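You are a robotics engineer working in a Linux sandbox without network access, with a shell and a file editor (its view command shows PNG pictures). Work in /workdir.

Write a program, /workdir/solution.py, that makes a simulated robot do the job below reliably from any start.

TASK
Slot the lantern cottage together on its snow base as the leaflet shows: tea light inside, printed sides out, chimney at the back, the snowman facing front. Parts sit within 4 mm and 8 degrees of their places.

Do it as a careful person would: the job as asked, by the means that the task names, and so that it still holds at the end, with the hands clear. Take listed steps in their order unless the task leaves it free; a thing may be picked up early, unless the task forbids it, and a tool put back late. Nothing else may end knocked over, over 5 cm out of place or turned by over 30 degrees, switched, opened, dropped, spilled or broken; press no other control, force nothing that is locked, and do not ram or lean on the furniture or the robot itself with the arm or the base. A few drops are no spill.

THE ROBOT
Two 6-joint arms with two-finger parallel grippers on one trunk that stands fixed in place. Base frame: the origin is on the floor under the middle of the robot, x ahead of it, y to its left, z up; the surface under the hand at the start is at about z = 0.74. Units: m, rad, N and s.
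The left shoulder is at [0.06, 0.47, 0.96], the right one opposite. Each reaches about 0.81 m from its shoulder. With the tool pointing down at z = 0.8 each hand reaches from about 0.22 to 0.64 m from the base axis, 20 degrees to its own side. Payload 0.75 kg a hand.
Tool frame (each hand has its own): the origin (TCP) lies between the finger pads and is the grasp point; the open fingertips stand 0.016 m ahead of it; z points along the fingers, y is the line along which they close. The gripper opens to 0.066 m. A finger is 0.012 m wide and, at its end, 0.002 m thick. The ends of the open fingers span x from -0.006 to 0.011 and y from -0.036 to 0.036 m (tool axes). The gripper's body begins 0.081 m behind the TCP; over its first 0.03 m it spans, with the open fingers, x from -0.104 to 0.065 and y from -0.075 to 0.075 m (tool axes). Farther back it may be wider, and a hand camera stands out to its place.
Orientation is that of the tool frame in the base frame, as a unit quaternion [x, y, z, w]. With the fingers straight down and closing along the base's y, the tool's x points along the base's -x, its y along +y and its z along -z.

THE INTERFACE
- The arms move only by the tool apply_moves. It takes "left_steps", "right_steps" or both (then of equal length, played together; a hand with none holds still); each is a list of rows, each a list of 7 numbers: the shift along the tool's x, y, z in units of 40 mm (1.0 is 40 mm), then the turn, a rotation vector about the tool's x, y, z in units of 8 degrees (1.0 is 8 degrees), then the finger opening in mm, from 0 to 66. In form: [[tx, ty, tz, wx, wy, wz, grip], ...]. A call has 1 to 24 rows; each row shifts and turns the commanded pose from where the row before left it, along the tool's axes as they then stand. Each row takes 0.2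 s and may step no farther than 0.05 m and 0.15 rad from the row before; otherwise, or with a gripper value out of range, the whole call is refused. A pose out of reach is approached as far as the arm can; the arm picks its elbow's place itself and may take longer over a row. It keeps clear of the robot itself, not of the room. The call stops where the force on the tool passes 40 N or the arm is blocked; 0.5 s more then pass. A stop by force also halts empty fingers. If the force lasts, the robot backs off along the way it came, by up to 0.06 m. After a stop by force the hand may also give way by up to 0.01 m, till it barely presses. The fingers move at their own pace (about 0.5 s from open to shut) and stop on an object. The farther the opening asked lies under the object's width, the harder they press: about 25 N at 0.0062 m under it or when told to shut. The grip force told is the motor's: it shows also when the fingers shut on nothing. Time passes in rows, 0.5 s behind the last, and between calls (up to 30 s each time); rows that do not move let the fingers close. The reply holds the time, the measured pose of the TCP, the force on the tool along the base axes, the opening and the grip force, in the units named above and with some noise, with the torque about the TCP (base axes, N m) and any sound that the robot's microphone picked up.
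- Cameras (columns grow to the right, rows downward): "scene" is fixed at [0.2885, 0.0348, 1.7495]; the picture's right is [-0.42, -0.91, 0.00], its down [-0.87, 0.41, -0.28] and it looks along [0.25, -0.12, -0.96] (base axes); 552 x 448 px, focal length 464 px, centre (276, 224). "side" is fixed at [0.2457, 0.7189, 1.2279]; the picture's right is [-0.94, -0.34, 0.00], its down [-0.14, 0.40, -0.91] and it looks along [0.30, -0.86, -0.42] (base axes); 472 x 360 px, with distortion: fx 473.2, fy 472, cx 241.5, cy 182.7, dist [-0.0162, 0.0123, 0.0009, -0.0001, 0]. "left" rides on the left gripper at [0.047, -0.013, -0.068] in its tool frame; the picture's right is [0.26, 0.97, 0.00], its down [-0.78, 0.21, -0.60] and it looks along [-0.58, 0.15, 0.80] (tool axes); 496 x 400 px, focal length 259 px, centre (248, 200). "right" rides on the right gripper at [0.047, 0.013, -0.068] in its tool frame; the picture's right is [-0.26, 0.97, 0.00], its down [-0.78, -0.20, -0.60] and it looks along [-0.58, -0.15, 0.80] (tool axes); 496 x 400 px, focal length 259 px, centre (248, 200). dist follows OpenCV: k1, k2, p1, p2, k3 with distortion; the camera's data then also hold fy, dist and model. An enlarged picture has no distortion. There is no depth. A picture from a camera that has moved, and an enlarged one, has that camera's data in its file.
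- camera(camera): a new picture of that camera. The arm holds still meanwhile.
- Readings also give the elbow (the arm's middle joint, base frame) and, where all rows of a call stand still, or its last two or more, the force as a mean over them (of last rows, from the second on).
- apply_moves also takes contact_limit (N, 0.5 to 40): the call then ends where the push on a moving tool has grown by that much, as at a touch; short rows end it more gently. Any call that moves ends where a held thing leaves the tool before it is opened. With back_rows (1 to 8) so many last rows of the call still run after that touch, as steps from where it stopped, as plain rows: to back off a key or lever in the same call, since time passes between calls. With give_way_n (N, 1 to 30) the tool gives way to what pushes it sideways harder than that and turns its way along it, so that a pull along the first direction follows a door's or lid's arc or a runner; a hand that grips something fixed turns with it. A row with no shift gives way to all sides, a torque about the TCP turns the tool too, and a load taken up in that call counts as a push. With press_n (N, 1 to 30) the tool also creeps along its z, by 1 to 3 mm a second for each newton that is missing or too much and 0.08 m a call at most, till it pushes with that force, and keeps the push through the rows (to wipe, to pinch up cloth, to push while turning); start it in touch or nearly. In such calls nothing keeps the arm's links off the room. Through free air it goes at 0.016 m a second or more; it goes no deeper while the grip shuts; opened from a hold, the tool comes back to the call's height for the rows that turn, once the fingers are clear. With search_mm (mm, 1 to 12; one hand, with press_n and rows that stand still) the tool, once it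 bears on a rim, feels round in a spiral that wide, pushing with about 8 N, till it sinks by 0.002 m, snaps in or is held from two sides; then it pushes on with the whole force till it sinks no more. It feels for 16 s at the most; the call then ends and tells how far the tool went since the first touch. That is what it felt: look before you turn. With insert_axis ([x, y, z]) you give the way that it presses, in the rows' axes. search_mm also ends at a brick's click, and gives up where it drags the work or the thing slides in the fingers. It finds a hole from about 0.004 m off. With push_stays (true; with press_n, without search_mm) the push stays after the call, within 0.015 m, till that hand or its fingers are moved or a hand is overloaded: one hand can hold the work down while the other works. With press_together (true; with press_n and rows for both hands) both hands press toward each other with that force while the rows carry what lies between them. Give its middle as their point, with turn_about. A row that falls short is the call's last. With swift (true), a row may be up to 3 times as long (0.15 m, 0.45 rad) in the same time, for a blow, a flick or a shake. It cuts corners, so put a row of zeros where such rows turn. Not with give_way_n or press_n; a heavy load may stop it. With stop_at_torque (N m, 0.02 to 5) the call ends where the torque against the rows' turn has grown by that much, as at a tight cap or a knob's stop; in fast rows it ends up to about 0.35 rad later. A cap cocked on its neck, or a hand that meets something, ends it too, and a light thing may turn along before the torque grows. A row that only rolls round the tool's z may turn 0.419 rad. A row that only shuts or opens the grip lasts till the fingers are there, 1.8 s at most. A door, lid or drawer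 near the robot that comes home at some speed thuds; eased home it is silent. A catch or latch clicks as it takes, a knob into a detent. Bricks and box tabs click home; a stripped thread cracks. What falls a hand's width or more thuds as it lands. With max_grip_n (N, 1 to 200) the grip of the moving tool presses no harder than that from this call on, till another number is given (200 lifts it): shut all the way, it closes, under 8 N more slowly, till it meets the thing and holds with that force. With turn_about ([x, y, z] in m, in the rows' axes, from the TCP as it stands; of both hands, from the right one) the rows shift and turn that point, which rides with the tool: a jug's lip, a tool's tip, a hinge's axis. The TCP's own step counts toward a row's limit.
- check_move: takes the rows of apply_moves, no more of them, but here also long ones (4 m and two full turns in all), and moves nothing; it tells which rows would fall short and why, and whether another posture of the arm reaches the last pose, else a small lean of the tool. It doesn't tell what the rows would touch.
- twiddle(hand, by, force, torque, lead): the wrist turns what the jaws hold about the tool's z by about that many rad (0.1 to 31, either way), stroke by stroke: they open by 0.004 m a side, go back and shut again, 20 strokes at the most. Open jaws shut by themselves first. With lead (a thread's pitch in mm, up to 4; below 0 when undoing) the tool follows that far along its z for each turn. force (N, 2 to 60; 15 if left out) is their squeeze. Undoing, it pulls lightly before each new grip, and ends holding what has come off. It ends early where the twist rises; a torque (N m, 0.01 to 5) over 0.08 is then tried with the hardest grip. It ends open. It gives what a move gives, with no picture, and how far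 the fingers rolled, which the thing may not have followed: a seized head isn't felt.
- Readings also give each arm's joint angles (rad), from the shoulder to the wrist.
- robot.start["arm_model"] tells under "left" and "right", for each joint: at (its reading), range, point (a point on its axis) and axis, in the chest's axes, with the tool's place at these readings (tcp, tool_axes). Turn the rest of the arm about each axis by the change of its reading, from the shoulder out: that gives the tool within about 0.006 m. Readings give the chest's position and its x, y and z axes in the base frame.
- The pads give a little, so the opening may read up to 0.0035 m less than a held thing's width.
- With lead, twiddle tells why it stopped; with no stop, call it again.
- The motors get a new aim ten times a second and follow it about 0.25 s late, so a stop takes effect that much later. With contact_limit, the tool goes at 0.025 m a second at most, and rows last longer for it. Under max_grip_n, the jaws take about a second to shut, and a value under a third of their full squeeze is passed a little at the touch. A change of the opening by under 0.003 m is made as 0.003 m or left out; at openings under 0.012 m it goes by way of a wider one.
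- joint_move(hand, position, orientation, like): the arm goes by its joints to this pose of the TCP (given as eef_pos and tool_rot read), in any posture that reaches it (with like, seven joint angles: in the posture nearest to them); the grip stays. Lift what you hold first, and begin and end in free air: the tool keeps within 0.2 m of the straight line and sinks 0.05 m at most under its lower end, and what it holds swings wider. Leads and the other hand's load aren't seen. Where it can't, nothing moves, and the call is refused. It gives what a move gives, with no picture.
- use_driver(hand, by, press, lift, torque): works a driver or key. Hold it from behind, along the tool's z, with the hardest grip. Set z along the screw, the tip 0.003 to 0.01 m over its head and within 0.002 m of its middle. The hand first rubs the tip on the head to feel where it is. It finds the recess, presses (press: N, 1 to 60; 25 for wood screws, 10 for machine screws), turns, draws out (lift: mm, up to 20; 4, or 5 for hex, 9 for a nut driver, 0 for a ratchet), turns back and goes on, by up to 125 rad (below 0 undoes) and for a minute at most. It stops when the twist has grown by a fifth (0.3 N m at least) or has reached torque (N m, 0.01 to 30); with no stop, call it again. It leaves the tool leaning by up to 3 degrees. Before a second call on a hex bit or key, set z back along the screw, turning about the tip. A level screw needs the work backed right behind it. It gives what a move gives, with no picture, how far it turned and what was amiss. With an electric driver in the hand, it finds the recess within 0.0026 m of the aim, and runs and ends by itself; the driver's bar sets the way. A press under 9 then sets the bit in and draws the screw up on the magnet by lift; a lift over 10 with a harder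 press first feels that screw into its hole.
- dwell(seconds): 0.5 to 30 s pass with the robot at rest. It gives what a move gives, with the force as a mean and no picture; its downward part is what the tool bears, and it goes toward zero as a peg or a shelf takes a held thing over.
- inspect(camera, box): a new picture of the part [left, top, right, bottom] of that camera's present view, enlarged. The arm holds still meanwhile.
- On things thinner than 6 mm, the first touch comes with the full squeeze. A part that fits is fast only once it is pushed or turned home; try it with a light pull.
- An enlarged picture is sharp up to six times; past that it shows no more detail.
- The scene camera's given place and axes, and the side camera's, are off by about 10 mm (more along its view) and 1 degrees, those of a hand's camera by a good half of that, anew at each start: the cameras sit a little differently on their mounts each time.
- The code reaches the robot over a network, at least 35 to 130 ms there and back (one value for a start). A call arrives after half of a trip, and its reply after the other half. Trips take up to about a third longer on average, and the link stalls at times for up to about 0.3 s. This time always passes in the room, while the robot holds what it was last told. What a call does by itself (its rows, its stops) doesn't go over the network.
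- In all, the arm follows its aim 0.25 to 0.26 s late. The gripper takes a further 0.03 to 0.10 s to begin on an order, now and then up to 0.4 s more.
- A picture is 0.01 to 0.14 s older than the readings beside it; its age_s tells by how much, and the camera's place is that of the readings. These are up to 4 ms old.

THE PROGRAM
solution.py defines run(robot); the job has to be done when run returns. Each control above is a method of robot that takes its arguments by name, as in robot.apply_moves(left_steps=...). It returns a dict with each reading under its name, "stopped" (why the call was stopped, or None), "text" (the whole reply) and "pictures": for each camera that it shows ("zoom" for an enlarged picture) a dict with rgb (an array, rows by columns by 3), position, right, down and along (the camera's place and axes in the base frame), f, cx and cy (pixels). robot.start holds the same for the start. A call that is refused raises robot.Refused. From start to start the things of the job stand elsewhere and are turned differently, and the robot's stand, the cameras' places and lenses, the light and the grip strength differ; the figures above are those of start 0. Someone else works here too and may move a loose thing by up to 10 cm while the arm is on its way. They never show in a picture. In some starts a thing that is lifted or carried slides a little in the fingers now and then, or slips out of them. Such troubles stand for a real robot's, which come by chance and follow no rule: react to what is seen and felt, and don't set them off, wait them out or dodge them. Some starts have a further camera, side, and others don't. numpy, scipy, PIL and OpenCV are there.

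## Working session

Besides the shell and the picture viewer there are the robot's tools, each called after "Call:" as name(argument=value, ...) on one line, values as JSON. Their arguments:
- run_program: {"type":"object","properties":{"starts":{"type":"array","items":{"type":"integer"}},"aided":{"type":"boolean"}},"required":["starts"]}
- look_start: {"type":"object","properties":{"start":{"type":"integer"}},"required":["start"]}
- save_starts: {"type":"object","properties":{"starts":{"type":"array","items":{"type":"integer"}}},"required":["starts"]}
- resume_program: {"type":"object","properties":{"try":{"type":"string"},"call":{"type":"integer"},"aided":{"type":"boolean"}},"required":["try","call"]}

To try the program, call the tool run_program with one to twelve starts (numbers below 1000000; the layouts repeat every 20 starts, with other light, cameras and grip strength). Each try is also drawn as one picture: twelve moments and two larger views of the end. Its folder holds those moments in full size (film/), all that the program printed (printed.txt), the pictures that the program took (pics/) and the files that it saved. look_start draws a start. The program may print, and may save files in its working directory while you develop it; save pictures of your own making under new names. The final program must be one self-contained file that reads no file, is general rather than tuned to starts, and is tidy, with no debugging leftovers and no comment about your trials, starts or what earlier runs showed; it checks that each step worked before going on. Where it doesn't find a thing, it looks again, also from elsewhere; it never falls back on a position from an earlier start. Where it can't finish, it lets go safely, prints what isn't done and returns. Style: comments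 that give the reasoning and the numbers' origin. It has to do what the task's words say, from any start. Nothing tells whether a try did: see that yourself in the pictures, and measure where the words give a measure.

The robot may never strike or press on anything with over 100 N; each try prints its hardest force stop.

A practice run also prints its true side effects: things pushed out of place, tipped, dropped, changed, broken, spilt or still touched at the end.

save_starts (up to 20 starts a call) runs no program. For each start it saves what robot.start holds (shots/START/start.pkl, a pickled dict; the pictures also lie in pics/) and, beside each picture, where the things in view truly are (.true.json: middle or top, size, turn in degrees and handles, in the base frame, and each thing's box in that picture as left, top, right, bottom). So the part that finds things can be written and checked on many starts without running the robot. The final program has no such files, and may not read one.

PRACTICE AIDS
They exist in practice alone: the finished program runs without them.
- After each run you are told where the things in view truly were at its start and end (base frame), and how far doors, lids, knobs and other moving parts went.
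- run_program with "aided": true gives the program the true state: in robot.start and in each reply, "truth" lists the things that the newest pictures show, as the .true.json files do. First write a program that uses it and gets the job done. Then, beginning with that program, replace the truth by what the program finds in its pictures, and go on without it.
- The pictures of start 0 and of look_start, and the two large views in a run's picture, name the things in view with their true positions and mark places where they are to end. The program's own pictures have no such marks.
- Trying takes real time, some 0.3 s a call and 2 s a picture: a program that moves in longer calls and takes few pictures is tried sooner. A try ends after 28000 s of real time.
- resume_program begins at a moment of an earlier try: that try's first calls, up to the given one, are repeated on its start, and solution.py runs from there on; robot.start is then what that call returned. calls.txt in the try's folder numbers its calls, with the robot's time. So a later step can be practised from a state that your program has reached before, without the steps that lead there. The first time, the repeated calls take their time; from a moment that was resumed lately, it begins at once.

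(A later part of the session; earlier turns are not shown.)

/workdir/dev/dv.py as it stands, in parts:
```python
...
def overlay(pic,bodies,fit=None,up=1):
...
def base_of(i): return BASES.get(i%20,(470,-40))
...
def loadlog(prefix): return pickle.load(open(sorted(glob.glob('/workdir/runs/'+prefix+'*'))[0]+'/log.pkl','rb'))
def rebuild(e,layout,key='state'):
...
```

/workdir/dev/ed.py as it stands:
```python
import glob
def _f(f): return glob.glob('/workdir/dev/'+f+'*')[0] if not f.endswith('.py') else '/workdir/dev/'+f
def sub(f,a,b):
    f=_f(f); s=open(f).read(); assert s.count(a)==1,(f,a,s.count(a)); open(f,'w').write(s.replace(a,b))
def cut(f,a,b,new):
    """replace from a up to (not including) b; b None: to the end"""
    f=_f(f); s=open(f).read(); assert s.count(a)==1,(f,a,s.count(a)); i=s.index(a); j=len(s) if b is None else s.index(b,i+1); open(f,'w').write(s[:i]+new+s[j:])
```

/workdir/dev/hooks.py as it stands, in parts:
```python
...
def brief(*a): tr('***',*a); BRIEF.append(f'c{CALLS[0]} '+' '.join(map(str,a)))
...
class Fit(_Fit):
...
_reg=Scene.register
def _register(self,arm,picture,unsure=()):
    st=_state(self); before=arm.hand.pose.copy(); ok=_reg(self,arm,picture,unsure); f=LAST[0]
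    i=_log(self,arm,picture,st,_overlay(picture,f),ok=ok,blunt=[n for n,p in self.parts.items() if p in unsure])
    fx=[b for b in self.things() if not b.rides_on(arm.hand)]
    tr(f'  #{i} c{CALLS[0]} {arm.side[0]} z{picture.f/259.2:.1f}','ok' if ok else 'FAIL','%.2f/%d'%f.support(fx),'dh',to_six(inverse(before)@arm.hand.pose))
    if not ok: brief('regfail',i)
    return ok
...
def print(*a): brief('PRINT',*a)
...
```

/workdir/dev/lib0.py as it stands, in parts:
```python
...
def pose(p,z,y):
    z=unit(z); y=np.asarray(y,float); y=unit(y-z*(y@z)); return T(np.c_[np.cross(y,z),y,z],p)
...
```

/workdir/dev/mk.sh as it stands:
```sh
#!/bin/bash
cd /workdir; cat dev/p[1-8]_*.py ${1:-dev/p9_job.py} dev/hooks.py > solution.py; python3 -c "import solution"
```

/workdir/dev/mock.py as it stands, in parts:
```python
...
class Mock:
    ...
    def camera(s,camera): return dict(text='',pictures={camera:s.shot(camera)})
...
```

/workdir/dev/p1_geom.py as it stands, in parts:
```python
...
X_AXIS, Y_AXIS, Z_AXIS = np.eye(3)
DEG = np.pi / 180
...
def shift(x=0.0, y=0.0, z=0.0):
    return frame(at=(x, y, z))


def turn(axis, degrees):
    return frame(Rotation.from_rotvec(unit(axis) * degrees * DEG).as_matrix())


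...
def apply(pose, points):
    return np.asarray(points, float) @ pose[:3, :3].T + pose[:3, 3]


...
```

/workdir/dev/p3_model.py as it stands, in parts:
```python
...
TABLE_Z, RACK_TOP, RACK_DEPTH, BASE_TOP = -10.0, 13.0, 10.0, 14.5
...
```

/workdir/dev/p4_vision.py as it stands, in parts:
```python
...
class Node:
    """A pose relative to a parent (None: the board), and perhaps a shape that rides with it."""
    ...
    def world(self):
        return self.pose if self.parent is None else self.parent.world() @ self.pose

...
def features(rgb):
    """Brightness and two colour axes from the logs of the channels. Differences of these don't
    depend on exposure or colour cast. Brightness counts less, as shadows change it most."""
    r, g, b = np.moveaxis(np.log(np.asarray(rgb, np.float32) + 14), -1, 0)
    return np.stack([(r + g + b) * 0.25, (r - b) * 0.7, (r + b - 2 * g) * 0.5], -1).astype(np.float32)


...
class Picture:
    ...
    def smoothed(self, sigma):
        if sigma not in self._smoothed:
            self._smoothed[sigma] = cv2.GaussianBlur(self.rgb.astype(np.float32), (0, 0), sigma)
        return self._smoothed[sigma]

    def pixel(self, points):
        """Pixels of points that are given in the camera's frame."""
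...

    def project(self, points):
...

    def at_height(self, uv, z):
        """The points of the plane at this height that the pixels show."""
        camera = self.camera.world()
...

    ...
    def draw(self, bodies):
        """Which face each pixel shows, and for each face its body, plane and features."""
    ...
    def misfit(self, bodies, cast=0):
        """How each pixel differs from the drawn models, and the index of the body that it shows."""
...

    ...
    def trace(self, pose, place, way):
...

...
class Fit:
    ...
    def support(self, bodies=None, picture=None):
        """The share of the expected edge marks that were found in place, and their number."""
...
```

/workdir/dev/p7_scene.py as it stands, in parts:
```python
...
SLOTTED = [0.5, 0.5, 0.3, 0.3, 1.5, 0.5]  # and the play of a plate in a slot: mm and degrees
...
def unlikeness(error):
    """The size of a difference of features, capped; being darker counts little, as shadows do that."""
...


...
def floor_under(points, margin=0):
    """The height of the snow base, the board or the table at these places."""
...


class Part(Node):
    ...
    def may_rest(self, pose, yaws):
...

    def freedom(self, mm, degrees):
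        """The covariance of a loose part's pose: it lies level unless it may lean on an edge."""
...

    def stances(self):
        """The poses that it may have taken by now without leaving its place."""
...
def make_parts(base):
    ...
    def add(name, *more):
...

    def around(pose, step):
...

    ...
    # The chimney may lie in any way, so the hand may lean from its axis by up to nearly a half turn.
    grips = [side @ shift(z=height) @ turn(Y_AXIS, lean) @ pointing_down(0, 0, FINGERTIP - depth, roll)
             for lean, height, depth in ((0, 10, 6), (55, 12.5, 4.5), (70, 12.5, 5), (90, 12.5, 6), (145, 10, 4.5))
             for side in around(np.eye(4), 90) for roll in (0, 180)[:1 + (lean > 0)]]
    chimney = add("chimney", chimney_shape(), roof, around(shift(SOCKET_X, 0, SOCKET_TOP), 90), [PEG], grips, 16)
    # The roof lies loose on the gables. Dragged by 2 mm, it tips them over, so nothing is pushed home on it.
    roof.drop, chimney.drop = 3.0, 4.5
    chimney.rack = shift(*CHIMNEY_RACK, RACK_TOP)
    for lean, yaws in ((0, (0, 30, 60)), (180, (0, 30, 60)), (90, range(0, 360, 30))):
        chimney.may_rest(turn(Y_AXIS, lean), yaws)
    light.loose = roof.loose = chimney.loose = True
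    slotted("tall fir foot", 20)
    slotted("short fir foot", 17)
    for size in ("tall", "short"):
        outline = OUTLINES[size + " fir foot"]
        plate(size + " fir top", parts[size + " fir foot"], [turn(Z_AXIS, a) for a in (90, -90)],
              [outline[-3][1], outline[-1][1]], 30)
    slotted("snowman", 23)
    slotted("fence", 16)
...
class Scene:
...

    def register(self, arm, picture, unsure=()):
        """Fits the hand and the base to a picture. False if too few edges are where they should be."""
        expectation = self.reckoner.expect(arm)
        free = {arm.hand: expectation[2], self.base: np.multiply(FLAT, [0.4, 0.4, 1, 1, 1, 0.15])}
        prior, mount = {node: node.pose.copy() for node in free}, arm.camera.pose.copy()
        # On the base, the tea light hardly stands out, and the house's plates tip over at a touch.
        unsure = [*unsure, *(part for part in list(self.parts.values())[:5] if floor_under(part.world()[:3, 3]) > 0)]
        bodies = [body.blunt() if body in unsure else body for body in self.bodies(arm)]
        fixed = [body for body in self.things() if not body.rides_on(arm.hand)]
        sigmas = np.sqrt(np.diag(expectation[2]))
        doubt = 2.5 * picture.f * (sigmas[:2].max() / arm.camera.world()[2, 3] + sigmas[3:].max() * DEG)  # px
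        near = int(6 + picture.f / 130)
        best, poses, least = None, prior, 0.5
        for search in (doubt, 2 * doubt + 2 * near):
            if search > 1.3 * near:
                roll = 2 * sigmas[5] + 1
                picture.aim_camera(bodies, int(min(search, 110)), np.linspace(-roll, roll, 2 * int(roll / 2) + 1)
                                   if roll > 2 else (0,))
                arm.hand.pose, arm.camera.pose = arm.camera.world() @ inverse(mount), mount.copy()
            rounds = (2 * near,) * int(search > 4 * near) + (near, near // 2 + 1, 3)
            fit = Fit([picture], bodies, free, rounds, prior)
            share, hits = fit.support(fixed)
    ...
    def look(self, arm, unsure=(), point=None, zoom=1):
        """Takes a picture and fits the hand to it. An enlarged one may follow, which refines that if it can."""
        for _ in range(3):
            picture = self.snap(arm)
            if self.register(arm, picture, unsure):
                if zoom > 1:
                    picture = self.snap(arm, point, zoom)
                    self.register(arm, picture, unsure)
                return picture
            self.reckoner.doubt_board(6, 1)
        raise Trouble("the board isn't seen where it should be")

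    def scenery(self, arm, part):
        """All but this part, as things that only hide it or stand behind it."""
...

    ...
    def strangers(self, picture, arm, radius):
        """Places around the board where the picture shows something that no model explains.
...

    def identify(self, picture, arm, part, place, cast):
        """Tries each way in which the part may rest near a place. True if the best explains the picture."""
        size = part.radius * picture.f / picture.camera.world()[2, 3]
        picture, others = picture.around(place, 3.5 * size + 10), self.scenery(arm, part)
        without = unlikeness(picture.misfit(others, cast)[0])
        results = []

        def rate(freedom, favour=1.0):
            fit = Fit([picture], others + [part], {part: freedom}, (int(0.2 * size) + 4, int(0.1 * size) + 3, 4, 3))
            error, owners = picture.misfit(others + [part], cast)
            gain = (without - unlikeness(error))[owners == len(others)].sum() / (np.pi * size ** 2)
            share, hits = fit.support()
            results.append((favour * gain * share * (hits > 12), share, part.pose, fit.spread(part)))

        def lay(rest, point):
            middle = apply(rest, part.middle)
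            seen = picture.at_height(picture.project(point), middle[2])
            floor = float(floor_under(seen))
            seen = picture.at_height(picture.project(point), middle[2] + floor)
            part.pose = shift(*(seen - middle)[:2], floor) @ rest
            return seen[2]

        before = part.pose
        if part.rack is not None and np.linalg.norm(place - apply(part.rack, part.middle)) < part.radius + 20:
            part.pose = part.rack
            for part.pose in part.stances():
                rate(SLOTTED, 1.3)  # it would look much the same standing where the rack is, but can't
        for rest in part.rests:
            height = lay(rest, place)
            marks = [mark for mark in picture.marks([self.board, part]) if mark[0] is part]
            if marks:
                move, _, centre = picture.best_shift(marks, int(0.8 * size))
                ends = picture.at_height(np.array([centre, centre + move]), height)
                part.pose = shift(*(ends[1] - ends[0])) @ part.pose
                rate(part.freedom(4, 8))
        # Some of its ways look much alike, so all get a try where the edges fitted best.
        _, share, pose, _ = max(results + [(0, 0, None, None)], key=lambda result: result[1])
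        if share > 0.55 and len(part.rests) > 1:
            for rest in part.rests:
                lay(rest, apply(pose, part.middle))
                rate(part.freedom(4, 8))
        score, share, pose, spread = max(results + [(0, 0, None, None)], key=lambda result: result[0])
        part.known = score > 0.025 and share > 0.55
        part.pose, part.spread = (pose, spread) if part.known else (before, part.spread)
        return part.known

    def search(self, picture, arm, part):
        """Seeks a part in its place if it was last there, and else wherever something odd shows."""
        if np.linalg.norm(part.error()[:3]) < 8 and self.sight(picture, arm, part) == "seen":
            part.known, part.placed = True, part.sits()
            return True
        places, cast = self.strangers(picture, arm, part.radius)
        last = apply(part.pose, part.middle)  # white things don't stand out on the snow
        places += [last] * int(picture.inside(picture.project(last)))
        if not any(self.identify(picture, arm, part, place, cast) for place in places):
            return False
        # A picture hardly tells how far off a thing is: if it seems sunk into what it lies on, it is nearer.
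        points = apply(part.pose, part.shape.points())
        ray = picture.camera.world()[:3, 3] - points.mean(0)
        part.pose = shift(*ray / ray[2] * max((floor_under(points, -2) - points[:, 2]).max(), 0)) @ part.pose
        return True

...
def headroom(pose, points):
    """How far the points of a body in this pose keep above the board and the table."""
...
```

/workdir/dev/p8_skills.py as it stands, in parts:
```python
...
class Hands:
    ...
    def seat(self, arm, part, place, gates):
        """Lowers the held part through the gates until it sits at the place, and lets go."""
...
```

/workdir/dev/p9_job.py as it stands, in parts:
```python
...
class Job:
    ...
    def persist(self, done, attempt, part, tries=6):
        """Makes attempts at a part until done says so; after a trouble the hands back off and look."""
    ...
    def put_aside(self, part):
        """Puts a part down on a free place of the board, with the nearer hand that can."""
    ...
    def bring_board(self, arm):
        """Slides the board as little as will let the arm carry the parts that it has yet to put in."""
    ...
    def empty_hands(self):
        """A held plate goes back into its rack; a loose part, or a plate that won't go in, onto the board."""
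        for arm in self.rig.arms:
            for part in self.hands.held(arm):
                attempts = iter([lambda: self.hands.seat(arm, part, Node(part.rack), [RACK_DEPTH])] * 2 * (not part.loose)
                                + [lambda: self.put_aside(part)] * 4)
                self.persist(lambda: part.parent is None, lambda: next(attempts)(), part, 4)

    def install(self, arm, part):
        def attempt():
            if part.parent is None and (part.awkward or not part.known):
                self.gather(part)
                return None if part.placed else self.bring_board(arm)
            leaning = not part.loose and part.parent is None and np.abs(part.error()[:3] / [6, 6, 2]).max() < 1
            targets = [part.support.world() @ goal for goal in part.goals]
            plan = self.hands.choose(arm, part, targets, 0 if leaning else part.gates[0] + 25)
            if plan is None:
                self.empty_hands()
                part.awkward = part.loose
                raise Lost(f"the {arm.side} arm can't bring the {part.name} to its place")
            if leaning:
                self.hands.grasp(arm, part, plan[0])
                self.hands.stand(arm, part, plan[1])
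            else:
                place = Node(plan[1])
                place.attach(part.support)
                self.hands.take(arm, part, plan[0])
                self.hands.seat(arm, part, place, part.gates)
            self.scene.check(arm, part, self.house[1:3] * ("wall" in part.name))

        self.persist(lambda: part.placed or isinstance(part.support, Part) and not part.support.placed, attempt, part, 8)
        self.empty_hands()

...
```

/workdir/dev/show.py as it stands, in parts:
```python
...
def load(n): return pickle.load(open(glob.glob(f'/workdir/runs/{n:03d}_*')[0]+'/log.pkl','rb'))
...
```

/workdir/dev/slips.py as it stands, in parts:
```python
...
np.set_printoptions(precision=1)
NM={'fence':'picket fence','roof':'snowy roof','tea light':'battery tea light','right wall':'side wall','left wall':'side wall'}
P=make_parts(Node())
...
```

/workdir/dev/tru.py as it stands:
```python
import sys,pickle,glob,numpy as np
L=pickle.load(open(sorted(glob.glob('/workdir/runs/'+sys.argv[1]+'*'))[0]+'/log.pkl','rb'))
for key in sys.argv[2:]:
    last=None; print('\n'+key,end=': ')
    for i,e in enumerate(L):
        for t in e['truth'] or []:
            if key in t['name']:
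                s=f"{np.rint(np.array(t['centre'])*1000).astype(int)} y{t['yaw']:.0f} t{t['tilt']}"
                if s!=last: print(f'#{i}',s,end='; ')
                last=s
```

```bash
cd /workdir && python3 - <<'E'
import sys; sys.path.insert(0,'dev')
from ed import *
sub('p7','''            for part.pose in part.stances():
''','''            for stance in part.stances():
                part.pose = stance
''')
sub('p7','def register(self, arm, picture, unsure=()):','def register(self, arm, picture, unsure=(), tries=2):')
sub('p7','for search in (doubt, 2 * doubt + 2 * near):','for search in (doubt, 2 * doubt + 2 * near)[:tries]:')
sub('p7','''                    self.register(arm, picture, unsure)
''','''                    self.register(arm, picture, unsure, 1)
''')
sub('hooks.py','def _register(self,arm,picture,unsure=()):','def _register(self,arm,picture,unsure=(),tries=2):')
sub('hooks.py','ok=_reg(self,arm,picture,unsure)','ok=_reg(self,arm,picture,unsure,tries)')
sub('hooks.py',"if not ok: brief('regfail',i)","if not ok and tries>1: brief('regfail',i)")
sub('p8','''        last = apply(part.pose, part.middle)
        grid =''','''        last = np.minimum(apply(part.pose, part.middle), (np.inf, np.inf, 45))  # it may have been lost in mid-air
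        grid =''')
cut('p9','''                attempts = iter(''','''    def install''','''                def empty():
                    return part.parent is None

                try:
                    if not part.loose:
                        self.persist(empty, lambda: self.hands.seat(arm, part, Node(part.rack), [RACK_DEPTH]), part, 2)
                except Trouble as trouble:
                    print(trouble)
                self.persist(empty, lambda: self.put_aside(part), part, 2)

''')
sub('p9','return None if part.placed else self.bring_board(arm)','return self.bring_board(arm)')
E
bash dev/mk.sh && sed -n 1,60p dev/dv.py; sed -n 1,30p runs/032_start58/trace.txt | cut -c1-180
```

```text
import sys,glob,pickle,time,os
D='/workdir/dev/'; sys.path.insert(0,D)
for f in sorted(glob.glob(D+'p[1-9]_*.py')): exec(compile(open(f).read(),f,'exec'))
from show import load,mont
np.set_printoptions(precision=2,suppress=True,linewidth=170)
def campose(p):
    return squared_up(frame(np.c_[p['right'],p['down'],p['along']],np.array(p['position'])*1000))
def overlay(pic,bodies,fit=None,up=1):
    im=cv2.resize(pic.rgb,None,fx=up,fy=up,interpolation=cv2.INTER_CUBIC)
    if fit is None:
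        for b,place,way,step in pic.marks(bodies,3):
            for u in pic.traced(b,place,way)[1]:
                u=np.rint((u+.5)*up-.5).astype(int); im[u[1],u[0]]=(255,0,255) if up==1 else (255,255,0)
    else:
        for m in fit.matches:
            if m[0] is pic:
                uv=pic.traced(*m[1:4])[1]; miss=fit.misses(*m[:5])[2]
                for u,e,s in zip(uv,miss,m[5]):
                    cv2.circle(im,tuple(np.rint((u+.5)*up-.5).astype(int)),1,(0,255,0) if abs(e)<1.5 and s>.25 else (255,0,255),-1)
    return im
def synth(pic,bodies):
    ids,o,p,c=pic.draw(bodies); return c[ids].clip(0,255).astype('u1')
def rectify(pic,P,a0,a1,b0,b1,sc=6,grid=10,gain=1.0,shape=None):
    """plane: P's y (to the left) and z (up), at P's x=0"""
    a,b=np.meshgrid(np.arange(a1,a0,-1/sc),np.arange(b1,b0,-1/sc))
    uv=pic.project(apply(P,np.stack([0*a,a,b],-1))).astype('f4')
    im=cv2.remap(pic.rgb,uv,None,cv2.INTER_CUBIC)
    im=(255*(im/255.)**(1/gain)).astype('u1')
    o=im.copy()
    for k in range(int(np.ceil(a0/grid))*grid,int(a1)+1,grid):
        x=int(round((a1-k)*sc)); cv2.line(o,(x,0),(x,9999),(255,255,255)); cv2.putText(im,str(k),(x+1,im.shape[0]-3),0,.35,(255,255,0))
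    for k in range(int(np.ceil(b0/grid))*grid,int(b1)+1,grid):
        y=int(round((b1-k)*sc)); cv2.line(o,(0,y),(9999,y),(255,255,255)); cv2.putText(im,str(k),(0,y-1),0,.35,(255,255,0))
    im=cv2.addWeighted(im,.75,o,.25,0)
    if shape is not None:
        for e in shape.edges():
            if (e[:,0]<0).all(): cv2.line(im,*[tuple(np.rint(np.array([(a1-p[1])*sc,(b1-p[2])*sc])*8).astype(int)) for p in e],(255,0,255),1,cv2.LINE_AA,3)
    return im
def views(L,B):
    """group pictures by camera pose"""
    cams={}; pics=[]
    for e in L:
        p=e['pic']; key=(e['cam'],e['r']['t'] if e['cam'] in('left','right') else 0)
        if key not in cams:
            cams[key]=Node(inverse(B)@campose(p),name=e['cam']); cams[key].read=cams[key].pose.copy(); cams[key].r=e['r']; cams[key].pics=[]
        pics.append(Picture(p,cams[key])); cams[key].pics.append(pics[-1])
    return list(cams.values()),pics
BASES={0:(570,-40),1:(420,-40),2:(470,-90),3:(520,-40),7:(520,-140),10:(470,-140),13:(520,-40),18:(520,-40),14:(470,-90),16:(470,-90),15:(520,-90),17:(570,-40),19:(420,-90)}
def base_of(i): return BASES.get(i%20,(470,-40))
class _R:
    def __init__(s,i): s.start=pickle.load(open(f'/workdir/shots/{i%20}/start.pkl','rb'))
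def loadlog(prefix): return pickle.load(open(sorted(glob.glob('/workdir/runs/'+prefix+'*'))[0]+'/log.pkl','rb'))
def rebuild(e,layout,key='state'):
    import copy
    rig=Rig(_R(layout),np.eye(4)); sc=Scene(rig); st=e[key]
    rig.reckoner.__dict__.update(copy.deepcopy(st['reck'])); sc.base.pose=st['base'].copy()
    for a in rig.arms:
        d=st['arms'][a.side]; a.joints=d['joints'].copy(); a.hand.pose=d['hand'].copy(); a.camera.pose=d['mount'].copy(); a.opening=d['opening']; a.aim=d.get("aim"); a.sag=d.get("sag"); a.grip=d.get("grip")
        for sg,t in zip((1,-1),a.tips): t.pose=shift(y=sg*a.opening/2)
    for n,(pose,par,known,placed,*spread) in st["parts"].items():
  locate_board c0 [510. -25. 750.   0.   0.   0.]
  travel c1 l to [-167.  200.  250.] err [-0.2  0.   2.2 -0.4 -0.2 -0.1] t4
  set_grip c2 l 66 -> 66.0
  set_grip c4 l 36 -> 36.0
  set_grip c6 l 12 -> 11.9
  calibrate c7 True [ 40.2 -11.1 -57.8]
  #0 c8 l z1.0 ok 0.79/148 dh [12.4 17.9 -2.3  0.1  1.6  3.2]
  #1 c8 search roof True [-101.7  269.9   33.2] [0.0, 0.0, 1.0] 0
  #2 c8 search tea light True [-110.6  170.9   16.5] [0.0, 0.0, 1.0] -1
  travel c9 r to [-177.  -90.  250.] err [-1.1 -1.5 -0.1  0.   0.1  0. ] t18
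  set_grip c10 r 66 -> 66.0
  set_grip c12 r 36 -> 36.0
  set_grip c14 r 12 -> 11.9
  calibrate c15 True [ 40.2  10.9 -70.9]
  #3 c16 r z1.0 ok 0.86/244 dh [ 0.3 -0.6  2.6  0.2 -1.6  2. ]
  #4 c17 search chimney False [-135.  -80.    5.] [0.0, 0.0, 1.0] 0
find c17 t22 chimney
  travel c18 r to [-177.  -80.  250.] err [ 0.2  0.1  0.3 -0.  -0.1 -0.2] t32
  #5 c19 r z1.0 ok 0.81/340 dh [ 1.3 -0.   0.2  0.1 -0.2  0.1]
  #6 c20 search chimney False [-135.  -80.    5.] [0.0, 0.0, 1.0] 0
  travel c21 r to [-192. -150.  250.] err [-0.6  1.2  5.1  0.3 -0.2  0.1] t39
  #7 c22 r z1.0 ok 0.90/344 dh [-2.4 -0.7 -0.1 -0.  -0.   0.1]
  #8 c23 search chimney True [-171.4  -84.5   -3.5] [-0.97, 0.2, -0.17] -15
*** PRINT chimney: no hand can put it on the board
recover c23 t39 chimney lost=False
*** PRINT chimney: no hand can put it on the board
recover c23 t39 chimney lost=False
*** PRINT chimney: no hand can put it on the board
recover c23 t39 chimney lost=False
*** PRINT chimney: no hand can put it on the board
```

```bash
cd /workdir && export OMP_NUM_THREADS=1; timeout 560 python3 dev/mock.py 16 2>&1 | tail -5
```

```text
c355 PRINT The cottage is built.
{'apply_moves': 14, 'camera': 7, 'inspect': 1} placed 13 real 216 cpu 208 sim 463 calls 355 pics 114
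layout 16 sim 463 close {'[426.1 119.9 7': 10, 'fence [-54.6  ': 10} maxerr [2.4 1.3 0.  1.2 0.9 2.1] ['426.1 119.9 751.', ' 401.1 -165.1  7', '456.1 -90.1 751.']
```

```bash
cd /workdir && sed -n 60,80p dev/dv.py; cat > /tmp/t1.py <<'E'
exec(open('/workdir/dev/dv.py').read())
L=loadlog('032_start58'); ims=[]
for i in (4,6,8):
    e=L[i]; rig,sc,arm,pic=rebuild(e,18)[:4]
    rig.home=e['home']
    p=sc.parts['chimney']
    places,cast=sc.strangers(pic,arm,p.radius); print(i,places)
    r=sc.search(pic,arm,p); print(r,apply(p.pose,p.middle),p.pose[:3,2],headroom(p.pose,p.corners))
    c=pic.project(np.array([-171.,-85,2])).astype(int)
    p.known=True
    im=overlay(pic,[p],up=3); raw=cv2.resize(pic.rgb,None,fx=3,fy=3,interpolation=cv2.INTER_CUBIC)
    for a in (raw,im): ims.append(a[max(0,c[1]*3-150):c[1]*3+150,max(0,c[0]*3-150):c[0]*3+150])
cv2.imwrite('/tmp/a.png',np.vstack([np.hstack([cv2.resize(a,(300,300)) for a in ims[k::2]]) for k in (0,1)])[...,::-1])
E
python3 /tmp/t1.py
```

```text
    for n,(pose,par,known,placed,*spread) in st["parts"].items():
        p=sc.parts[n]; p.pose=pose.copy(); p.parent={None:None,'left hand':rig.left.hand,'right hand':rig.right.hand}[par]; p.known=known; p.placed=placed; p.spread=spread[0] if spread else p.spread
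    arm=rig.arms[e['side']=='right']
    return sc,arm,Picture(e['pic'],arm.camera)
def truth_of(e,key):
    return [t for t in (e['truth'] or []) if key in t['name']]Traceback (most recent call last):
  File "/tmp/t1.py", line 4, in <module>
    e=L[i]; rig,sc,arm,pic=rebuild(e,18)[:4]
            ^^^^^^^^^^^^^^
ValueError: not enough values to unpack (expected 4, got 3)
```

```bash
cd /workdir && sed -i 's/rig,sc,arm,pic=rebuild(e,18)\[:4\]/sc,arm,pic=rebuild(e,18); rig=sc.rig/' /tmp/t1.py && python3 /tmp/t1.py
```

```text
4 [array([-178.59,  -84.52,    5.08]), array([-159.46,  -88.  ,    5.08])]
False [-135.  -80.    5.] [0. 0. 1.] -9.5
6 [array([-178.14,  -84.36,    5.08]), array([-158.55,  -88.74,    5.08])]
False [-135.  -80.    5.] [0. 0. 1.] -9.5
8 [array([-178.93,  -85.61,    5.08]), array([-159.36,  -87.45,    5.08])]
True [-172.09  -85.14    0.43] [-0.97  0.2  -0.17] -2.561485962454303
```

View /tmp/a.png

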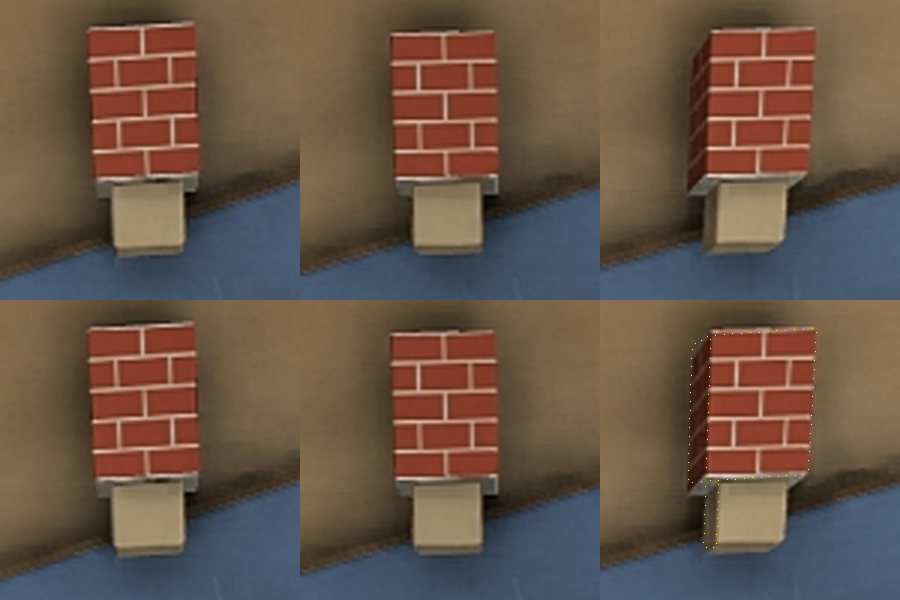

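```bash
cd /workdir && cat > /tmp/t1.py <<'E'
exec(open('/workdir/dev/dv.py').read())
import re,inspect
src=open('/workdir/dev/p7_scene.py').read().replace("        score, share, pose, spread = max(results + [(0, 0, None, None)], key=lambda result: result[0])\n","        score, share, pose, spread = max(results + [(0, 0, None, None)], key=lambda result: result[0])\n        for r in sorted(results,key=lambda r:-r[0])[:4]: print('   %.3f %.2f'%r[:2],apply(r[2],part.middle),r[2][:3,2])\n")
exec(src)
L=loadlog('032_start58'); ims=[]
for i in (4,6,8):
    e=L[i]; sc,arm,pic=rebuild(e,18)
    p=sc.parts['chimney']
    r=sc.search(pic,arm,p); print(i,r,apply(p.pose,p.middle),p.pose[:3,2],headroom(p.pose,p.corners))
E
python3 /tmp/t1.py; python3 dev/tru.py 032_start58 chimney | head -3
```

```text
   0.068 0.38 [-179.95  -80.89   -2.  ] [-0.21 -0.98 -0.  ]
   0.063 0.35 [-181.85  -90.17   -2.  ] [0.2  0.98 0.  ]
   -0.000 0.23 [-174.77  -87.55    4.39] [-0.01  0.03  1.  ]
   -0.000 0.17 [-180.24  -89.18    4.46] [ 0.05 -0.06  1.  ]
   -0.000 0.31 [-163.73  -90.32    4.51] [-0.02 -0.01  1.  ]
   -0.000 0.30 [-165.78  -91.04    4.73] [0.01 0.01 1.  ]
   -0.000 0.19 [-166.49  -91.09    4.81] [0.02 0.09 1.  ]
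   0.000 0.31 [-167.36  -89.97    4.35] [ 0.07 -0.02 -1.  ]
   -0.000 0.14 [-124.98  -69.6    18.01] [0. 0. 1.]
   -0.000 0.14 [-131.68  -76.23   14.5 ] [-0. -0.  1.]
   -0.000 0.15 [-130.75  -74.94   14.5 ] [-0.  0.  1.]
   -0.000 0.19 [-129.32  -75.19   14.5 ] [-0. -0.  1.]
4 False [-135.  -80.    5.] [0. 0. 1.] -9.5
   0.119 0.39 [-174.38  -85.51   -3.04] [-0.97  0.23  0.12]
   0.061 0.36 [-181.77  -90.2    -2.  ] [0.19 0.98 0.  ]
   -0.000 0.23 [-175.21  -84.46    4.1 ] [-0.   -0.06  1.  ]
   -0.000 0.13 [-184.06  -82.39    4.5 ] [-0. -0.  1.]
   -0.000 0.21 [-163.63  -89.87    4.51] [-0.02 -0.03  1.  ]
   -0.000 0.15 [-159.2   -88.55    4.68] [ 0.01 -0.02  1.  ]
   -0.000 0.21 [-158.17  -87.74    4.64] [-0.05  0.03  1.  ]
   -0.000 0.28 [-162.31  -90.08    4.5 ] [ 0.04  0.07 -1.  ]
   -0.000 0.00 [-124.95  -70.     18.  ] [ 0. -0.  1.]
   -0.000 0.14 [-131.47  -75.55   14.5 ] [-0. -0.  1.]
   -0.000 0.16 [-130.44  -74.98   14.5 ] [-0. -0.  1.]
   -0.000 0.09 [-130.8   -74.78   14.5 ] [-0.  0.  1.]
6 False [-135.  -80.    5.] [0. 0. 1.] -9.5
   0.338 0.71 [-171.42  -84.5    -3.46] [-0.97  0.2  -0.17]
   0.267 0.62 [-173.24  -84.29   -2.9 ] [-0.99  0.17  0.01]
   0.265 0.76 [-179.87  -82.84   -4.62] [ 0.92 -0.23  0.31]
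   0.149 0.44 [-182.47  -82.44   -3.74] [ 0.98 -0.19  0.  ]
8 True [-172.09  -85.14    0.43] [-0.97  0.2  -0.17] -2.561485962454303

chimney: #0 [ 348 -126  752] y-14 t108; 
```

```bash
cd /workdir && ls runs | grep -v mock | awk -F_ '{printf "%s ", $0} END{print ""}' | fold -w 200 | tail -6; du -sh runs; grep -c "search" runs/03[012]*/trace.txt | tr '\n' ' ' | sed 's/runs\///g; s/\/trace.txt//g'
```

```text
002_start1 003_start0 004_start0 005_start0 006_start1 007_start1 008_start1 009_start1 010_start2 011_start0 011_start1 012_start1 013_start1 014_start1 015_start1 016_start1 017_start1 018_start1 01
9_start1 020_start1 021_start11 021_start16 021_start17 021_start18 021_start2 021_start7 022_start13 022_start2 023_start13 023_start2 024_start13 024_start2 025_start13 025_start2 026_start13 026_st
art2 027_start0 027_start11 027_start18 027_start2 028_start13 029_start20 029_start21 029_start27 029_start30 029_start38 029_start39 030_start20 030_start21 030_start27 031_start12 031_start21 031_s
tart3 031_start30 031_start4 031_start9 032_start14 032_start15 032_start19 032_start42 032_start5 032_start51 032_start53 032_start56 032_start57 032_start58 032_start6 032_start8 033_start1 033_star
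t19 034_start14 
7.7G	runs
030_start20:0 030_start21:0 030_start27:0 031_start12:4 031_start21:3 031_start3:4 031_start30:3 031_start4:4 031_start9:3 032_start14:4 032_start15:4 032_start19:3 032_start42:282 032_start5:3 032_start51:3 032_start53:250 032_start56:3 032_start57:4 032_start58:5 032_start6:3 032_start8:3 
```

```bash
cd /workdir && python3 - <<'E'
import sys; sys.path.insert(0,'dev')
from ed import *
cut('p7','    def identify(self','    def search(self','''    def identify(self, picture, arm, part, place, cast):
        """Tries each way in which the part may rest near a place. True if the best explains the picture."""
        size = part.radius * picture.f / picture.camera.world()[2, 3]
        picture, others = picture.around(place, 3.5 * size + 10), self.scenery(arm, part)
        image, without = features(picture.smoothed(0.8)) - cast, unlikeness(picture.misfit(others, cast)[0])
        reach, before = int(min(1.2 * size, picture.size.min() / 4)), part.pose

        def laid(rest, uv):
            """The part's pose if it rests so and its middle shows at this pixel."""
            middle = apply(rest, part.middle)
            floor = float(floor_under(picture.at_height(uv, middle[2])))
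            return shift(*(picture.at_height(uv, middle[2] + floor) - middle)[:2], floor) @ rest

        # First its patches of colour are pushed over the picture, to where they explain it best.
        guesses, centre = [], (picture.size - 1) / 2
        for rest in part.rests:
            part.pose = laid(rest, centre)
            ids, _, _, colours = picture.draw([part])
            ids = ids[reach:-reach, reach:-reach]
            gains = np.zeros((2 * reach + 1,) * 2) + sum(
                cv2.matchTemplate(without - unlikeness(image - features(colours[k])), (ids == k).astype(np.float32),
                                  cv2.TM_CCORR) for k in np.unique(ids) if k)
            _, gain, _, move = cv2.minMaxLoc(gains)
            guesses.append((gain, laid(rest, centre + move - reach)))
        guesses = [(pose, None) for _, pose in sorted(guesses, key=lambda guess: -guess[0])[:7]]
        if part.rack is not None and np.linalg.norm(place - apply(part.rack, part.middle)) < part.radius + 20:
            part.pose = part.rack
            guesses += [(stance, SLOTTED) for stance in part.stances()]
        # Then the edges decide among the best of these.
        results = [(0, 0, before, part.spread)]
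        for pose, racked in guesses:
            part.pose = pose
            fit = Fit([picture], others + [part], {part: racked or part.freedom(4, 8)},
                      (int(0.2 * size) + 4, int(0.1 * size) + 3, 4, 3))
            error, owners = picture.misfit(others + [part], cast)
            gain = (without - unlikeness(error))[owners == len(others)].sum() / (np.pi * size ** 2)
            share, hits = fit.support()
            if share > 0.55 and hits > 12:  # it would look much the same standing where its rack is, but can't
                results.append((gain * share * (1.3 if racked else 1), share, part.pose, fit.spread(part)))
        score, _, pose, spread = max(results, key=lambda result: result[0])
        part.known = score > 0.025
        part.pose, part.spread = (pose, spread) if part.known else results[0][2:]
        return part.known

''')
sub('p7','''    for lean, yaws in ((0, (0, 30, 60)), (180, (0, 30, 60)), (90, range(0, 360, 30))):
        chimney.may_rest(turn(Y_AXIS, lean), yaws)
''','''    for lean in (0, 180, 90, 72, 108):  # on an end, on its side, or propped on the board's edge
        chimney.may_rest(turn(Y_AXIS, lean), range(0, 360 if lean % 180 else 90, 22))
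''')
E
cat > dev/ids.py <<'E'
exec(open('/workdir/dev/dv.py').read())
import re,json
OLD=len(sys.argv)>2
if OLD:
    S=open('/workdir/bak/e/p7_scene.py').read(); i=S.index('    def identify'); j=S.index('    def search')
    exec('class O:\n'+S[i:j]); Scene.identify=O.identify
def truth(lay):
    T={}
    for f in glob.glob(f'/workdir/shots/{lay}/pics/*.true.json'):
        for t in json.load(open(f))['things']: T[t['name']]=t
    return {m:(np.array(T[n]['centre'])*1000-[*base_of(lay),750],T[n]['tilt'],T[n]['yaw']) for n,m in(('battery tea light','tea light'),('snowy roof','roof'),('chimney','chimney'))}
for d in sorted(glob.glob('/workdir/runs/'+sys.argv[1]+'*')):
    if not os.path.exists(d+'/trace.txt'): continue
    lay=int(d.split('start')[1])%20; S=[]; touched=set()
    for l in open(d+'/trace.txt'):
        m=re.match(r'  #(\d+) c\d+ search ([a-z ]+) (True|False)',l)
        if m and m[2] in('roof','tea light','chimney'): S.append((int(m[1]),m[2],m[3],m[2] in touched))
        m=re.match(r'grasp c\d+ t\d+ ([a-z ]+) lean',l)
        if m: touched.add(m[1])
    if not S: continue
    L=pickle.load(open(d+'/log.pkl','rb')); T=truth(lay); out=[]
    for i,n,was,moved in S[:7]:
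        sc,arm,pic=rebuild(L[i],lay); p=sc.parts[n]; t=time.time(); r=sc.search(pic,arm,p); t=time.time()-t
        ref=apply(L[i]['after']['parts'][n][0],p.middle) if moved else T[n][0]
        err=apply(p.pose,p.middle)-ref
        out.append(f"{n[:4]}{'*'*moved}"+(f" {np.round(err).astype(int).tolist()} t{np.arccos(np.clip(p.pose[2,2],-1,1))/DEG:.0f}/{T[n][1]:.0f}" if r else ' NO'+was[0])+(f' {t:.0f}s' if t>4 else ''))
    print(d.split('/')[-1],'; '.join(out).replace(', ',','),flush=True)
E
export OMP_NUM_THREADS=1; python3 dev/ids.py "03[12]"
```

```text
Traceback (most recent call last):
  File "/workdir/dev/ids.py", line 23, in <module>
    sc,arm,pic=rebuild(L[i],lay); p=sc.parts[n]; t=time.time(); r=sc.search(pic,arm,p); t=time.time()-t
                                                                  ~~~~~~~~~^^^^^^^^^^^
  File "/workdir/dev/p7_scene.py", line 402, in search
    if not any(self.identify(picture, arm, part, place, cast) for place in places):
           ~~~^^^^^^^^^^^^^^^^^^^^^^^^^^^^^^^^^^^^^^^^^^^^^^^^^^^^^^^^^^^^^^^^^^^^
  File "/workdir/dev/p7_scene.py", line 402, in <genexpr>
    if not any(self.identify(picture, arm, part, place, cast) for place in places):
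               ~~~~~~~~~~~~~^^^^^^^^^^^^^^^^^^^^^^^^^^^^^^^^^
  File "/workdir/dev/p7_scene.py", line 369, in identify
    gains = np.zeros((2 * reach + 1,) * 2) + sum(
                                             ~~~^
  File "/workdir/dev/p7_scene.py", line 370, in <genexpr>
    cv2.matchTemplate(without - unlikeness(image - features(colours[k])), (ids == k).astype(np.float32),
    ~~~~~~~~~~~~~~~~~^^^^^^^^^^^^^^^^^^^^^^^^^^^^^^^^^^^^^^^^^^^^^^^^^^^^^^^^^^^^^^^^^^^^^^^^^^^^^^^^^^^
cv2.error: OpenCV(4.12.0) /io/opencv/modules/imgproc/src/templmatch.cpp:1168: error: (-215:Assertion failed) (depth == CV_8U || depth == CV_32F) && type == _templ.type() && _img.dims() <= 2 in function 'matchTemplate'
```

```bash
cd /workdir && python3 - <<'E'
import sys; sys.path.insert(0,'dev')
from ed import *
sub('p7','reach, before = int(min(1.2 * size, picture.size.min() / 4)), part.pose','reach, centre, before = int(1.2 * size), picture.project(place), part.pose')
cut('p7','        guesses, centre = [], (pic','            _, gain, _, move','''        guesses = []
        for rest in part.rests:
            part.pose = laid(rest, centre)
            ids, _, _, colours = picture.draw([part])
            gains = np.zeros((2 * reach + 1,) * 2, np.float32)
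            for face in np.setdiff1d(ids, 0):
                better = np.pad(without - unlikeness(image - features(colours[face])), reach)
                gains += cv2.matchTemplate(better.astype(np.float32), (ids == face).astype(np.float32), cv2.TM_CCORR)
''')
E
export OMP_NUM_THREADS=1; python3 dev/ids.py "03[12]"
```

```text
031_start12 roof [-1,0,3] t6/6 10s; tea  [0,0,0] t0/0; chim [0,0,0] t0/0 7s; roof* [0,0,0] t0/6 12s
031_start21 roof [-1,0,0] t0/0 12s; tea  [0,0,0] t0/0; chim [0,0,1] t0/0 7s
031_start3 roof [-1,0,1] t11/11 11s; tea  [0,0,0] t0/0; chim [0,0,0] t0/0 7s; roof* [0,0,0] t1/11 11s
031_start30 roof [0,0,1] t0/0 12s; tea  [0,0,0] t0/0; chim [0,0,0] t0/0 8s
031_start4 roof [-1,-1,4] t5/6 10s; tea  [0,0,0] t0/0; chim [0,0,0] t0/0 7s; roof* [0,0,0] t0/6 11s
031_start9 roof [0,0,0] t0/0 12s; tea  [0,0,0] t0/0; chim [0,0,1] t0/0 6s
032_start14 roof [-1,0,3] t5/6 12s; tea  [0,0,0] t0/0; chim [0,0,0] t0/0 7s; roof* [0,0,0] t0/6 11s
032_start15 roof [-1,0,2] t5/6 12s; tea  [0,0,0] t0/0; chim [0,0,0] t0/0 8s; roof* [0,0,0] t0/6 12s
032_start19 roof [-1,0,2] t1/0 12s; tea  [0,0,0] t0/0; chim [0,0,0] t0/0 7s
032_start42 roof [0,0,0] t0/0 12s; tea  [1,0,0] t0/0; chim NOF 7s; chim NOF 7s; chim [-1,1,1] t180/180 6s; chim* [0,0,0] t90/180 8s
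032_start5 roof [-1,0,1] t0/0 11s; tea  [0,0,0] t0/0; chim [0,0,0] t0/0 8s
032_start51 roof [-1,0,0] t0/0 11s; tea  [0,0,0] t0/0; chim [0,0,0] t90/90 7s
032_start53 roof [-1,0,3] t0/0 13s; tea  [0,0,0] t0/0; chim [0,0,0] t0/0 7s
032_start56 roof [-1,1,3] t1/0 12s; tea  [1,0,0] t0/0; chim [0,1,0] t0/0 7s
032_start57 roof [-1,0,3] t5/6 12s; tea  [1,0,0] t0/0; chim [0,0,0] t0/0 7s; roof* [0,0,0] t0/6 11s
032_start58 roof [0,1,0] t0/0 11s; tea  [0,0,0] t0/0; chim NOF 20s; chim NOF 19s; chim [0,1,-1] t104/108 7s
032_start6 roof [0,0,0] t0/0 11s; tea  [0,0,0] t0/0; chim [0,0,0] t0/0 7s
032_start8 roof [-1,0,2] t0/0 15s; tea  [0,0,0] t0/0; chim [0,0,0] t0/0 7s
```

```bash
cd /workdir && cat > /tmp/t1.py <<'E'
exec(open('/workdir/dev/dv.py').read())
src=open('/workdir/dev/p7_scene.py').read().replace("            if share > 0.55 and hits > 12:","            DBG(picture,others,part,pose,fit,gain,share,hits)\n            if share > 0.55 and hits > 12:")
exec(src)
ims=[]
def DBG(picture,others,part,pose,fit,gain,share,hits):
    if N[0]<3:
        print('   %.3f %.2f %d'%(gain,share,hits),apply(pose,part.middle),pose[:3,2],apply(part.pose,part.middle),part.pose[:3,2])
        c=(picture.project(apply(part.pose,part.middle))*3).astype(int)
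        im=np.pad(overlay(picture,None,fit,3),((150,150),(150,150),(0,0)))[c[1]+30:c[1]+270,c[0]+30:c[0]+270]
        ims.append(im)
    N[0]+=1
for run,lay,idx in (('032_start58',18,(4,6)),('032_start42',2,(4,6))):
  L=loadlog(run)
  for i in idx:
    N=[0]; e=L[i]; sc,arm,pic=rebuild(e,lay)
    p=sc.parts['chimney']; print(sc.strangers(pic,arm,p.radius)[0])
    r=sc.search(pic,arm,p); print(i,r,apply(p.pose,p.middle),p.pose[:3,2])
cv2.imwrite('/tmp/a.png',np.hstack([np.vstack(ims[k:k+3]) for k in range(0,12,3)])[...,::-1])
E
python3 /tmp/t1.py
```

```text
[array([-178.59,  -84.52,    5.08]), array([-159.46,  -88.  ,    5.08])]
   0.395 0.39 13 [-172.24  -85.79    2.09] [-0.95  0.07 -0.31] [-171.01  -86.13    1.04] [-0.89  0.22 -0.41]
   0.316 0.40 12 [-173.2   -85.44   -2.  ] [-1.    0.07  0.  ] [-174.45  -85.12   -3.28] [-0.97  0.22  0.13]
   0.388 0.46 16 [-172.64  -87.13    2.09] [-0.85  0.42 -0.31] [-171.64  -87.22    1.6 ] [-0.9   0.2  -0.38]
4 False [-135.  -80.    5.] [0. 0. 1.]
[array([-178.14,  -84.36,    5.08]), array([-158.55,  -88.74,    5.08])]
   0.338 0.43 16 [-171.99  -85.6     2.09] [-0.95  0.07 -0.31] [-170.7   -85.09    1.25] [-0.88  0.24 -0.41]
   0.382 0.45 15 [-172.76  -86.87    2.09] [-0.85  0.42 -0.31] [-170.93  -86.23    0.65] [-0.89  0.22 -0.4 ]
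   0.314 0.36 12 [-173.04  -85.37   -2.  ] [-1.    0.07  0.  ] [-174.13  -85.48   -3.14] [-0.97  0.24  0.09]
6 False [-135.  -80.    5.] [0. 0. 1.]
[]
   -0.211 0.31 9 [-127.76  -72.39   14.5 ] [ 0.  0. -1.] [-127.86  -71.84   14.5 ] [-0.  0. -1.]
   -0.205 0.30 9 [-127.41  -72.97   14.5 ] [ 0.  0. -1.] [-127.83  -71.84   14.5 ] [ 0.  0. -1.]
   -0.204 0.11 3 [-126.82  -72.6    14.5 ] [ 0.  0. -1.] [-127.88  -70.79   14.5 ] [-0. -0. -1.]
4 False [-135.  -80.    5.] [0. 0. 1.]
[]
   -0.210 0.31 10 [-127.33  -72.47   14.5 ] [ 0.  0. -1.] [-128.1  -71.7   14.5] [ 0.  0. -1.]
   -0.212 0.31 10 [-127.33  -72.47   14.5 ] [ 0.  0. -1.] [-128.08  -71.69   14.5 ] [ 0.  0. -1.]
   -0.183 0.23 7 [-126.86  -72.58   14.5 ] [ 0.  0. -1.] [-127.05  -72.22   14.5 ] [-0. -0. -1.]
6 False [-135.  -80.    5.] [0. 0. 1.]
```

View /tmp/a.png

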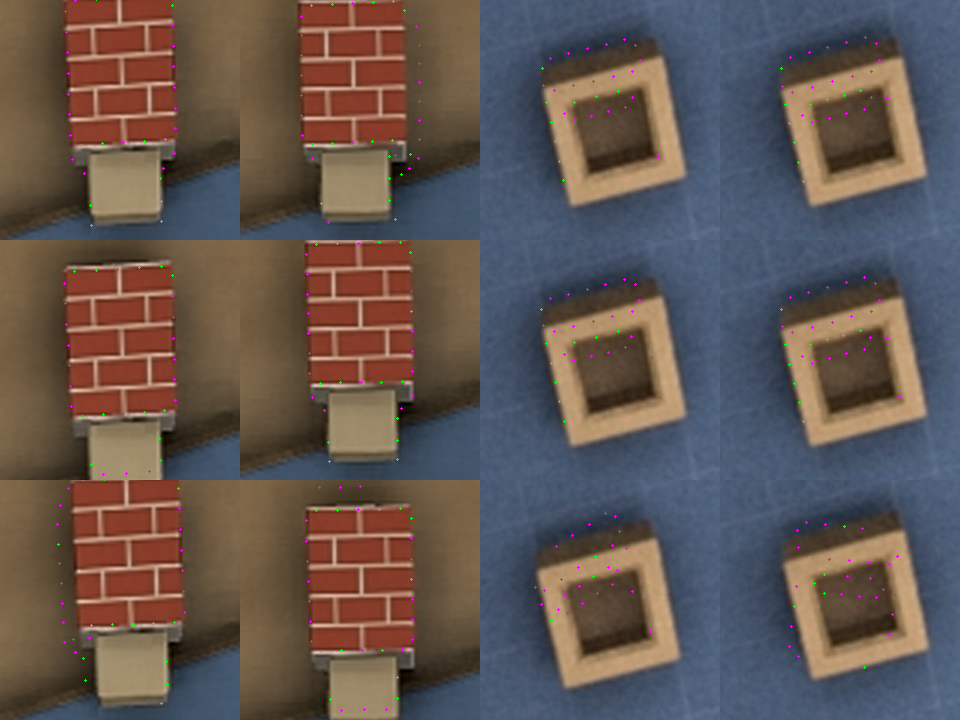

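```bash
cd /workdir && grep -h -A4 "^grasp.*chimney" runs/027_start18/trace.txt runs/029_start38/trace.txt runs/021_start18/trace.txt runs/032_start51/trace.txt runs/032_start42/trace.txt | grep "chimney" | cut -c1-150
```

```text
grasp c23 t30 chimney lean 4
  #9 c25 r z1.0 ok 0.77/168 dh [ 0.4 -0.6 -0.9  0.   0.   0.1] | chimney 0.45/18 [-4.5  1.8  0.8  3.5  3.3 -0. ]
  #10 c29 r z1.0 ok 0.53/46 dh [ 0.  -0.1 -0.1 -0.   0.   0.1] | chimney 0.42/11 [ 1.  -0.   1.   0.   0.1 -0. ]
grasp c186 t322 chimney lean 0
  #57 c188 l z1.0 ok 0.86/178 dh [1.4 0.2 0.  0.1 0.  0. ] | chimney 0.96/25 [ 0.   0.7 -1.1  0.2 -0.1 -0. ]
  #58 c192 l z1.0 ok 0.86/123 dh [ 0.3  0.1  0.  -0.1  0.  -0.1] | chimney 1.00/20 [-0.3  0.  -0.7  0.  -0.3 -0. ]
grasp c210 t366 chimney lean 0
  #66 c212 l z1.0 ok 0.92/315 dh [ 0.6  1.3 -0.4  0.1  0.1 -0. ] | chimney 0.83/20 [-0.6  0.1 -0.  -0.  -0.2  0.1]
  #67 c216 l z1.0 ok 0.96/326 dh [ 0.  -0.1 -0.1 -0.  -0.1 -0. ] | chimney 0.69/24 [ 0.1  0.4 -0.9  0.7 -0.   0.1]
grasp c284 t505 chimney lean 0
  #87 c287 l z1.0 ok 0.93/177 dh [ 0.5  0.4 -0.5  0.  -0.   0. ] | chimney 1.00/28 [ 0.1 -0.   0.  -0.  -0.   0.8]
  #88 c291 l z1.0 ok 0.97/178 dh [ 0.1  0.1  0.1  0.  -0.1 -0. ] | chimney 0.97/37 [ 0.  -0.1  0.4  0.7 -0.   0. ]
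grasp c316 t559 chimney lean 1
  #97 c318 l z1.0 ok 0.97/341 dh [ 0.5  0.4 -1.1 -0.2 -0.1 -0.3] | chimney 0.87/20 [-0.2 -0.1 -0.   0.  -0.1  0.2]
  #98 c322 l z1.0 ok 0.97/334 dh [ 0.  -0.1  0.3  0.  -0.   0. ] | chimney 0.70/23 [ 0.  -0.2  0.1 -0.5  0.  -0. ]
grasp c438 t762 chimney lean 0
  #136 c440 l z1.0 ok 0.83/236 dh [-0.4  0.1  0.5 -0.  -0.1  0. ] | chimney 0.97/28 [-0.  -0.1 -0.  -0.   0.  -0.1]
  #137 c444 l z1.0 ok 0.78/137 dh [-0.1 -0.2 -0.1  0.1  0.  -0. ] | chimney 1.00/31 [ 0.1 -0.2  0.4 -0.8  0.   0.1]
grasp c468 t809 chimney lean 0
  #146 c470 l z1.0 ok 0.94/334 dh [ 0.6  0.7 -0.9 -0.1  0.  -0.2] | chimney 0.87/20 [ 0.5  0.   0.  -0.   0.2  0.2]
  #147 c474 l z1.0 ok 0.97/344 dh [-0.1 -0.2 -0.2  0.  -0.   0. ] | chimney 0.70/26 [ 0.  -0.6 -0.2 -0.8  0.  -0. ]
grasp c580 t998 chimney lean 0
  #176 c583 l z1.0 ok 0.95/189 dh [ 0.   0.3 -0.1 -0.  -0.2 -0. ] | chimney 1.00/29 [-0.2 -0.1 -0.   0.  -0.   0.7]
  #177 c587 l z1.0 ok 0.98/177 dh [-0.  -0.1  0.2 -0.  -0.1 -0. ] | chimney 0.95/39 [ 0.   0.   0.6  0.8 -0.   0. ]
grasp c23 t26 chimney lean 4
  #9 c25 r z1.0 ok 0.77/185 dh [ 0.9 -0.7 -0.3 -0.  -0.   0. ] | chimney 0.46/17 [-5.   1.6  0.3  3.3  6.5 -0.1]
  #10 c29 r z1.0 ok 0.66/89 dh [-0.6 -0.1  0.3  0.1 -0.1  0.1] | chimney 0.38/12 [ 0.6 -0.   0.6  0.1  0.  -0. ]
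grasp c228 t361 chimney lean 0
  #64 c230 l z1.0 ok 0.87/175 dh [ 0.7  0.1  0.2  0.   0.2 -0.1] | chimney 0.90/28 [ 0.   0.  -0.9 -0.3 -0.  -0. ]
  #65 c234 l z1.0 ok 0.85/106 dh [-0.1  0.3 -0.3 -0.1  0.   0. ] | chimney 0.92/23 [-0.2 -0.  -0.3  0.  -0.2 -0. ]
grasp c181 t305 chimney lean 0
  #51 c183 l z1.0 ok 0.86/157 dh [ 0.5 -0.1 -0.1 -0.   0.3 -0.1] | chimney 0.93/26 [ 0.   0.5 -0.9  0.3 -0.1 -0. ]
grasp c23 t33 chimney lean 35
  #9 c27 r z1.0 ok 0.91/140 dh [ 6.3 -0.1 -3.3  0.  -1.4  0. ] | chimney 0.84/26 [ 0.6 -0.7 -0.3  0.2  0.4  1.2]grep: runs/021_start18/trace.txt: No such file or directory
```

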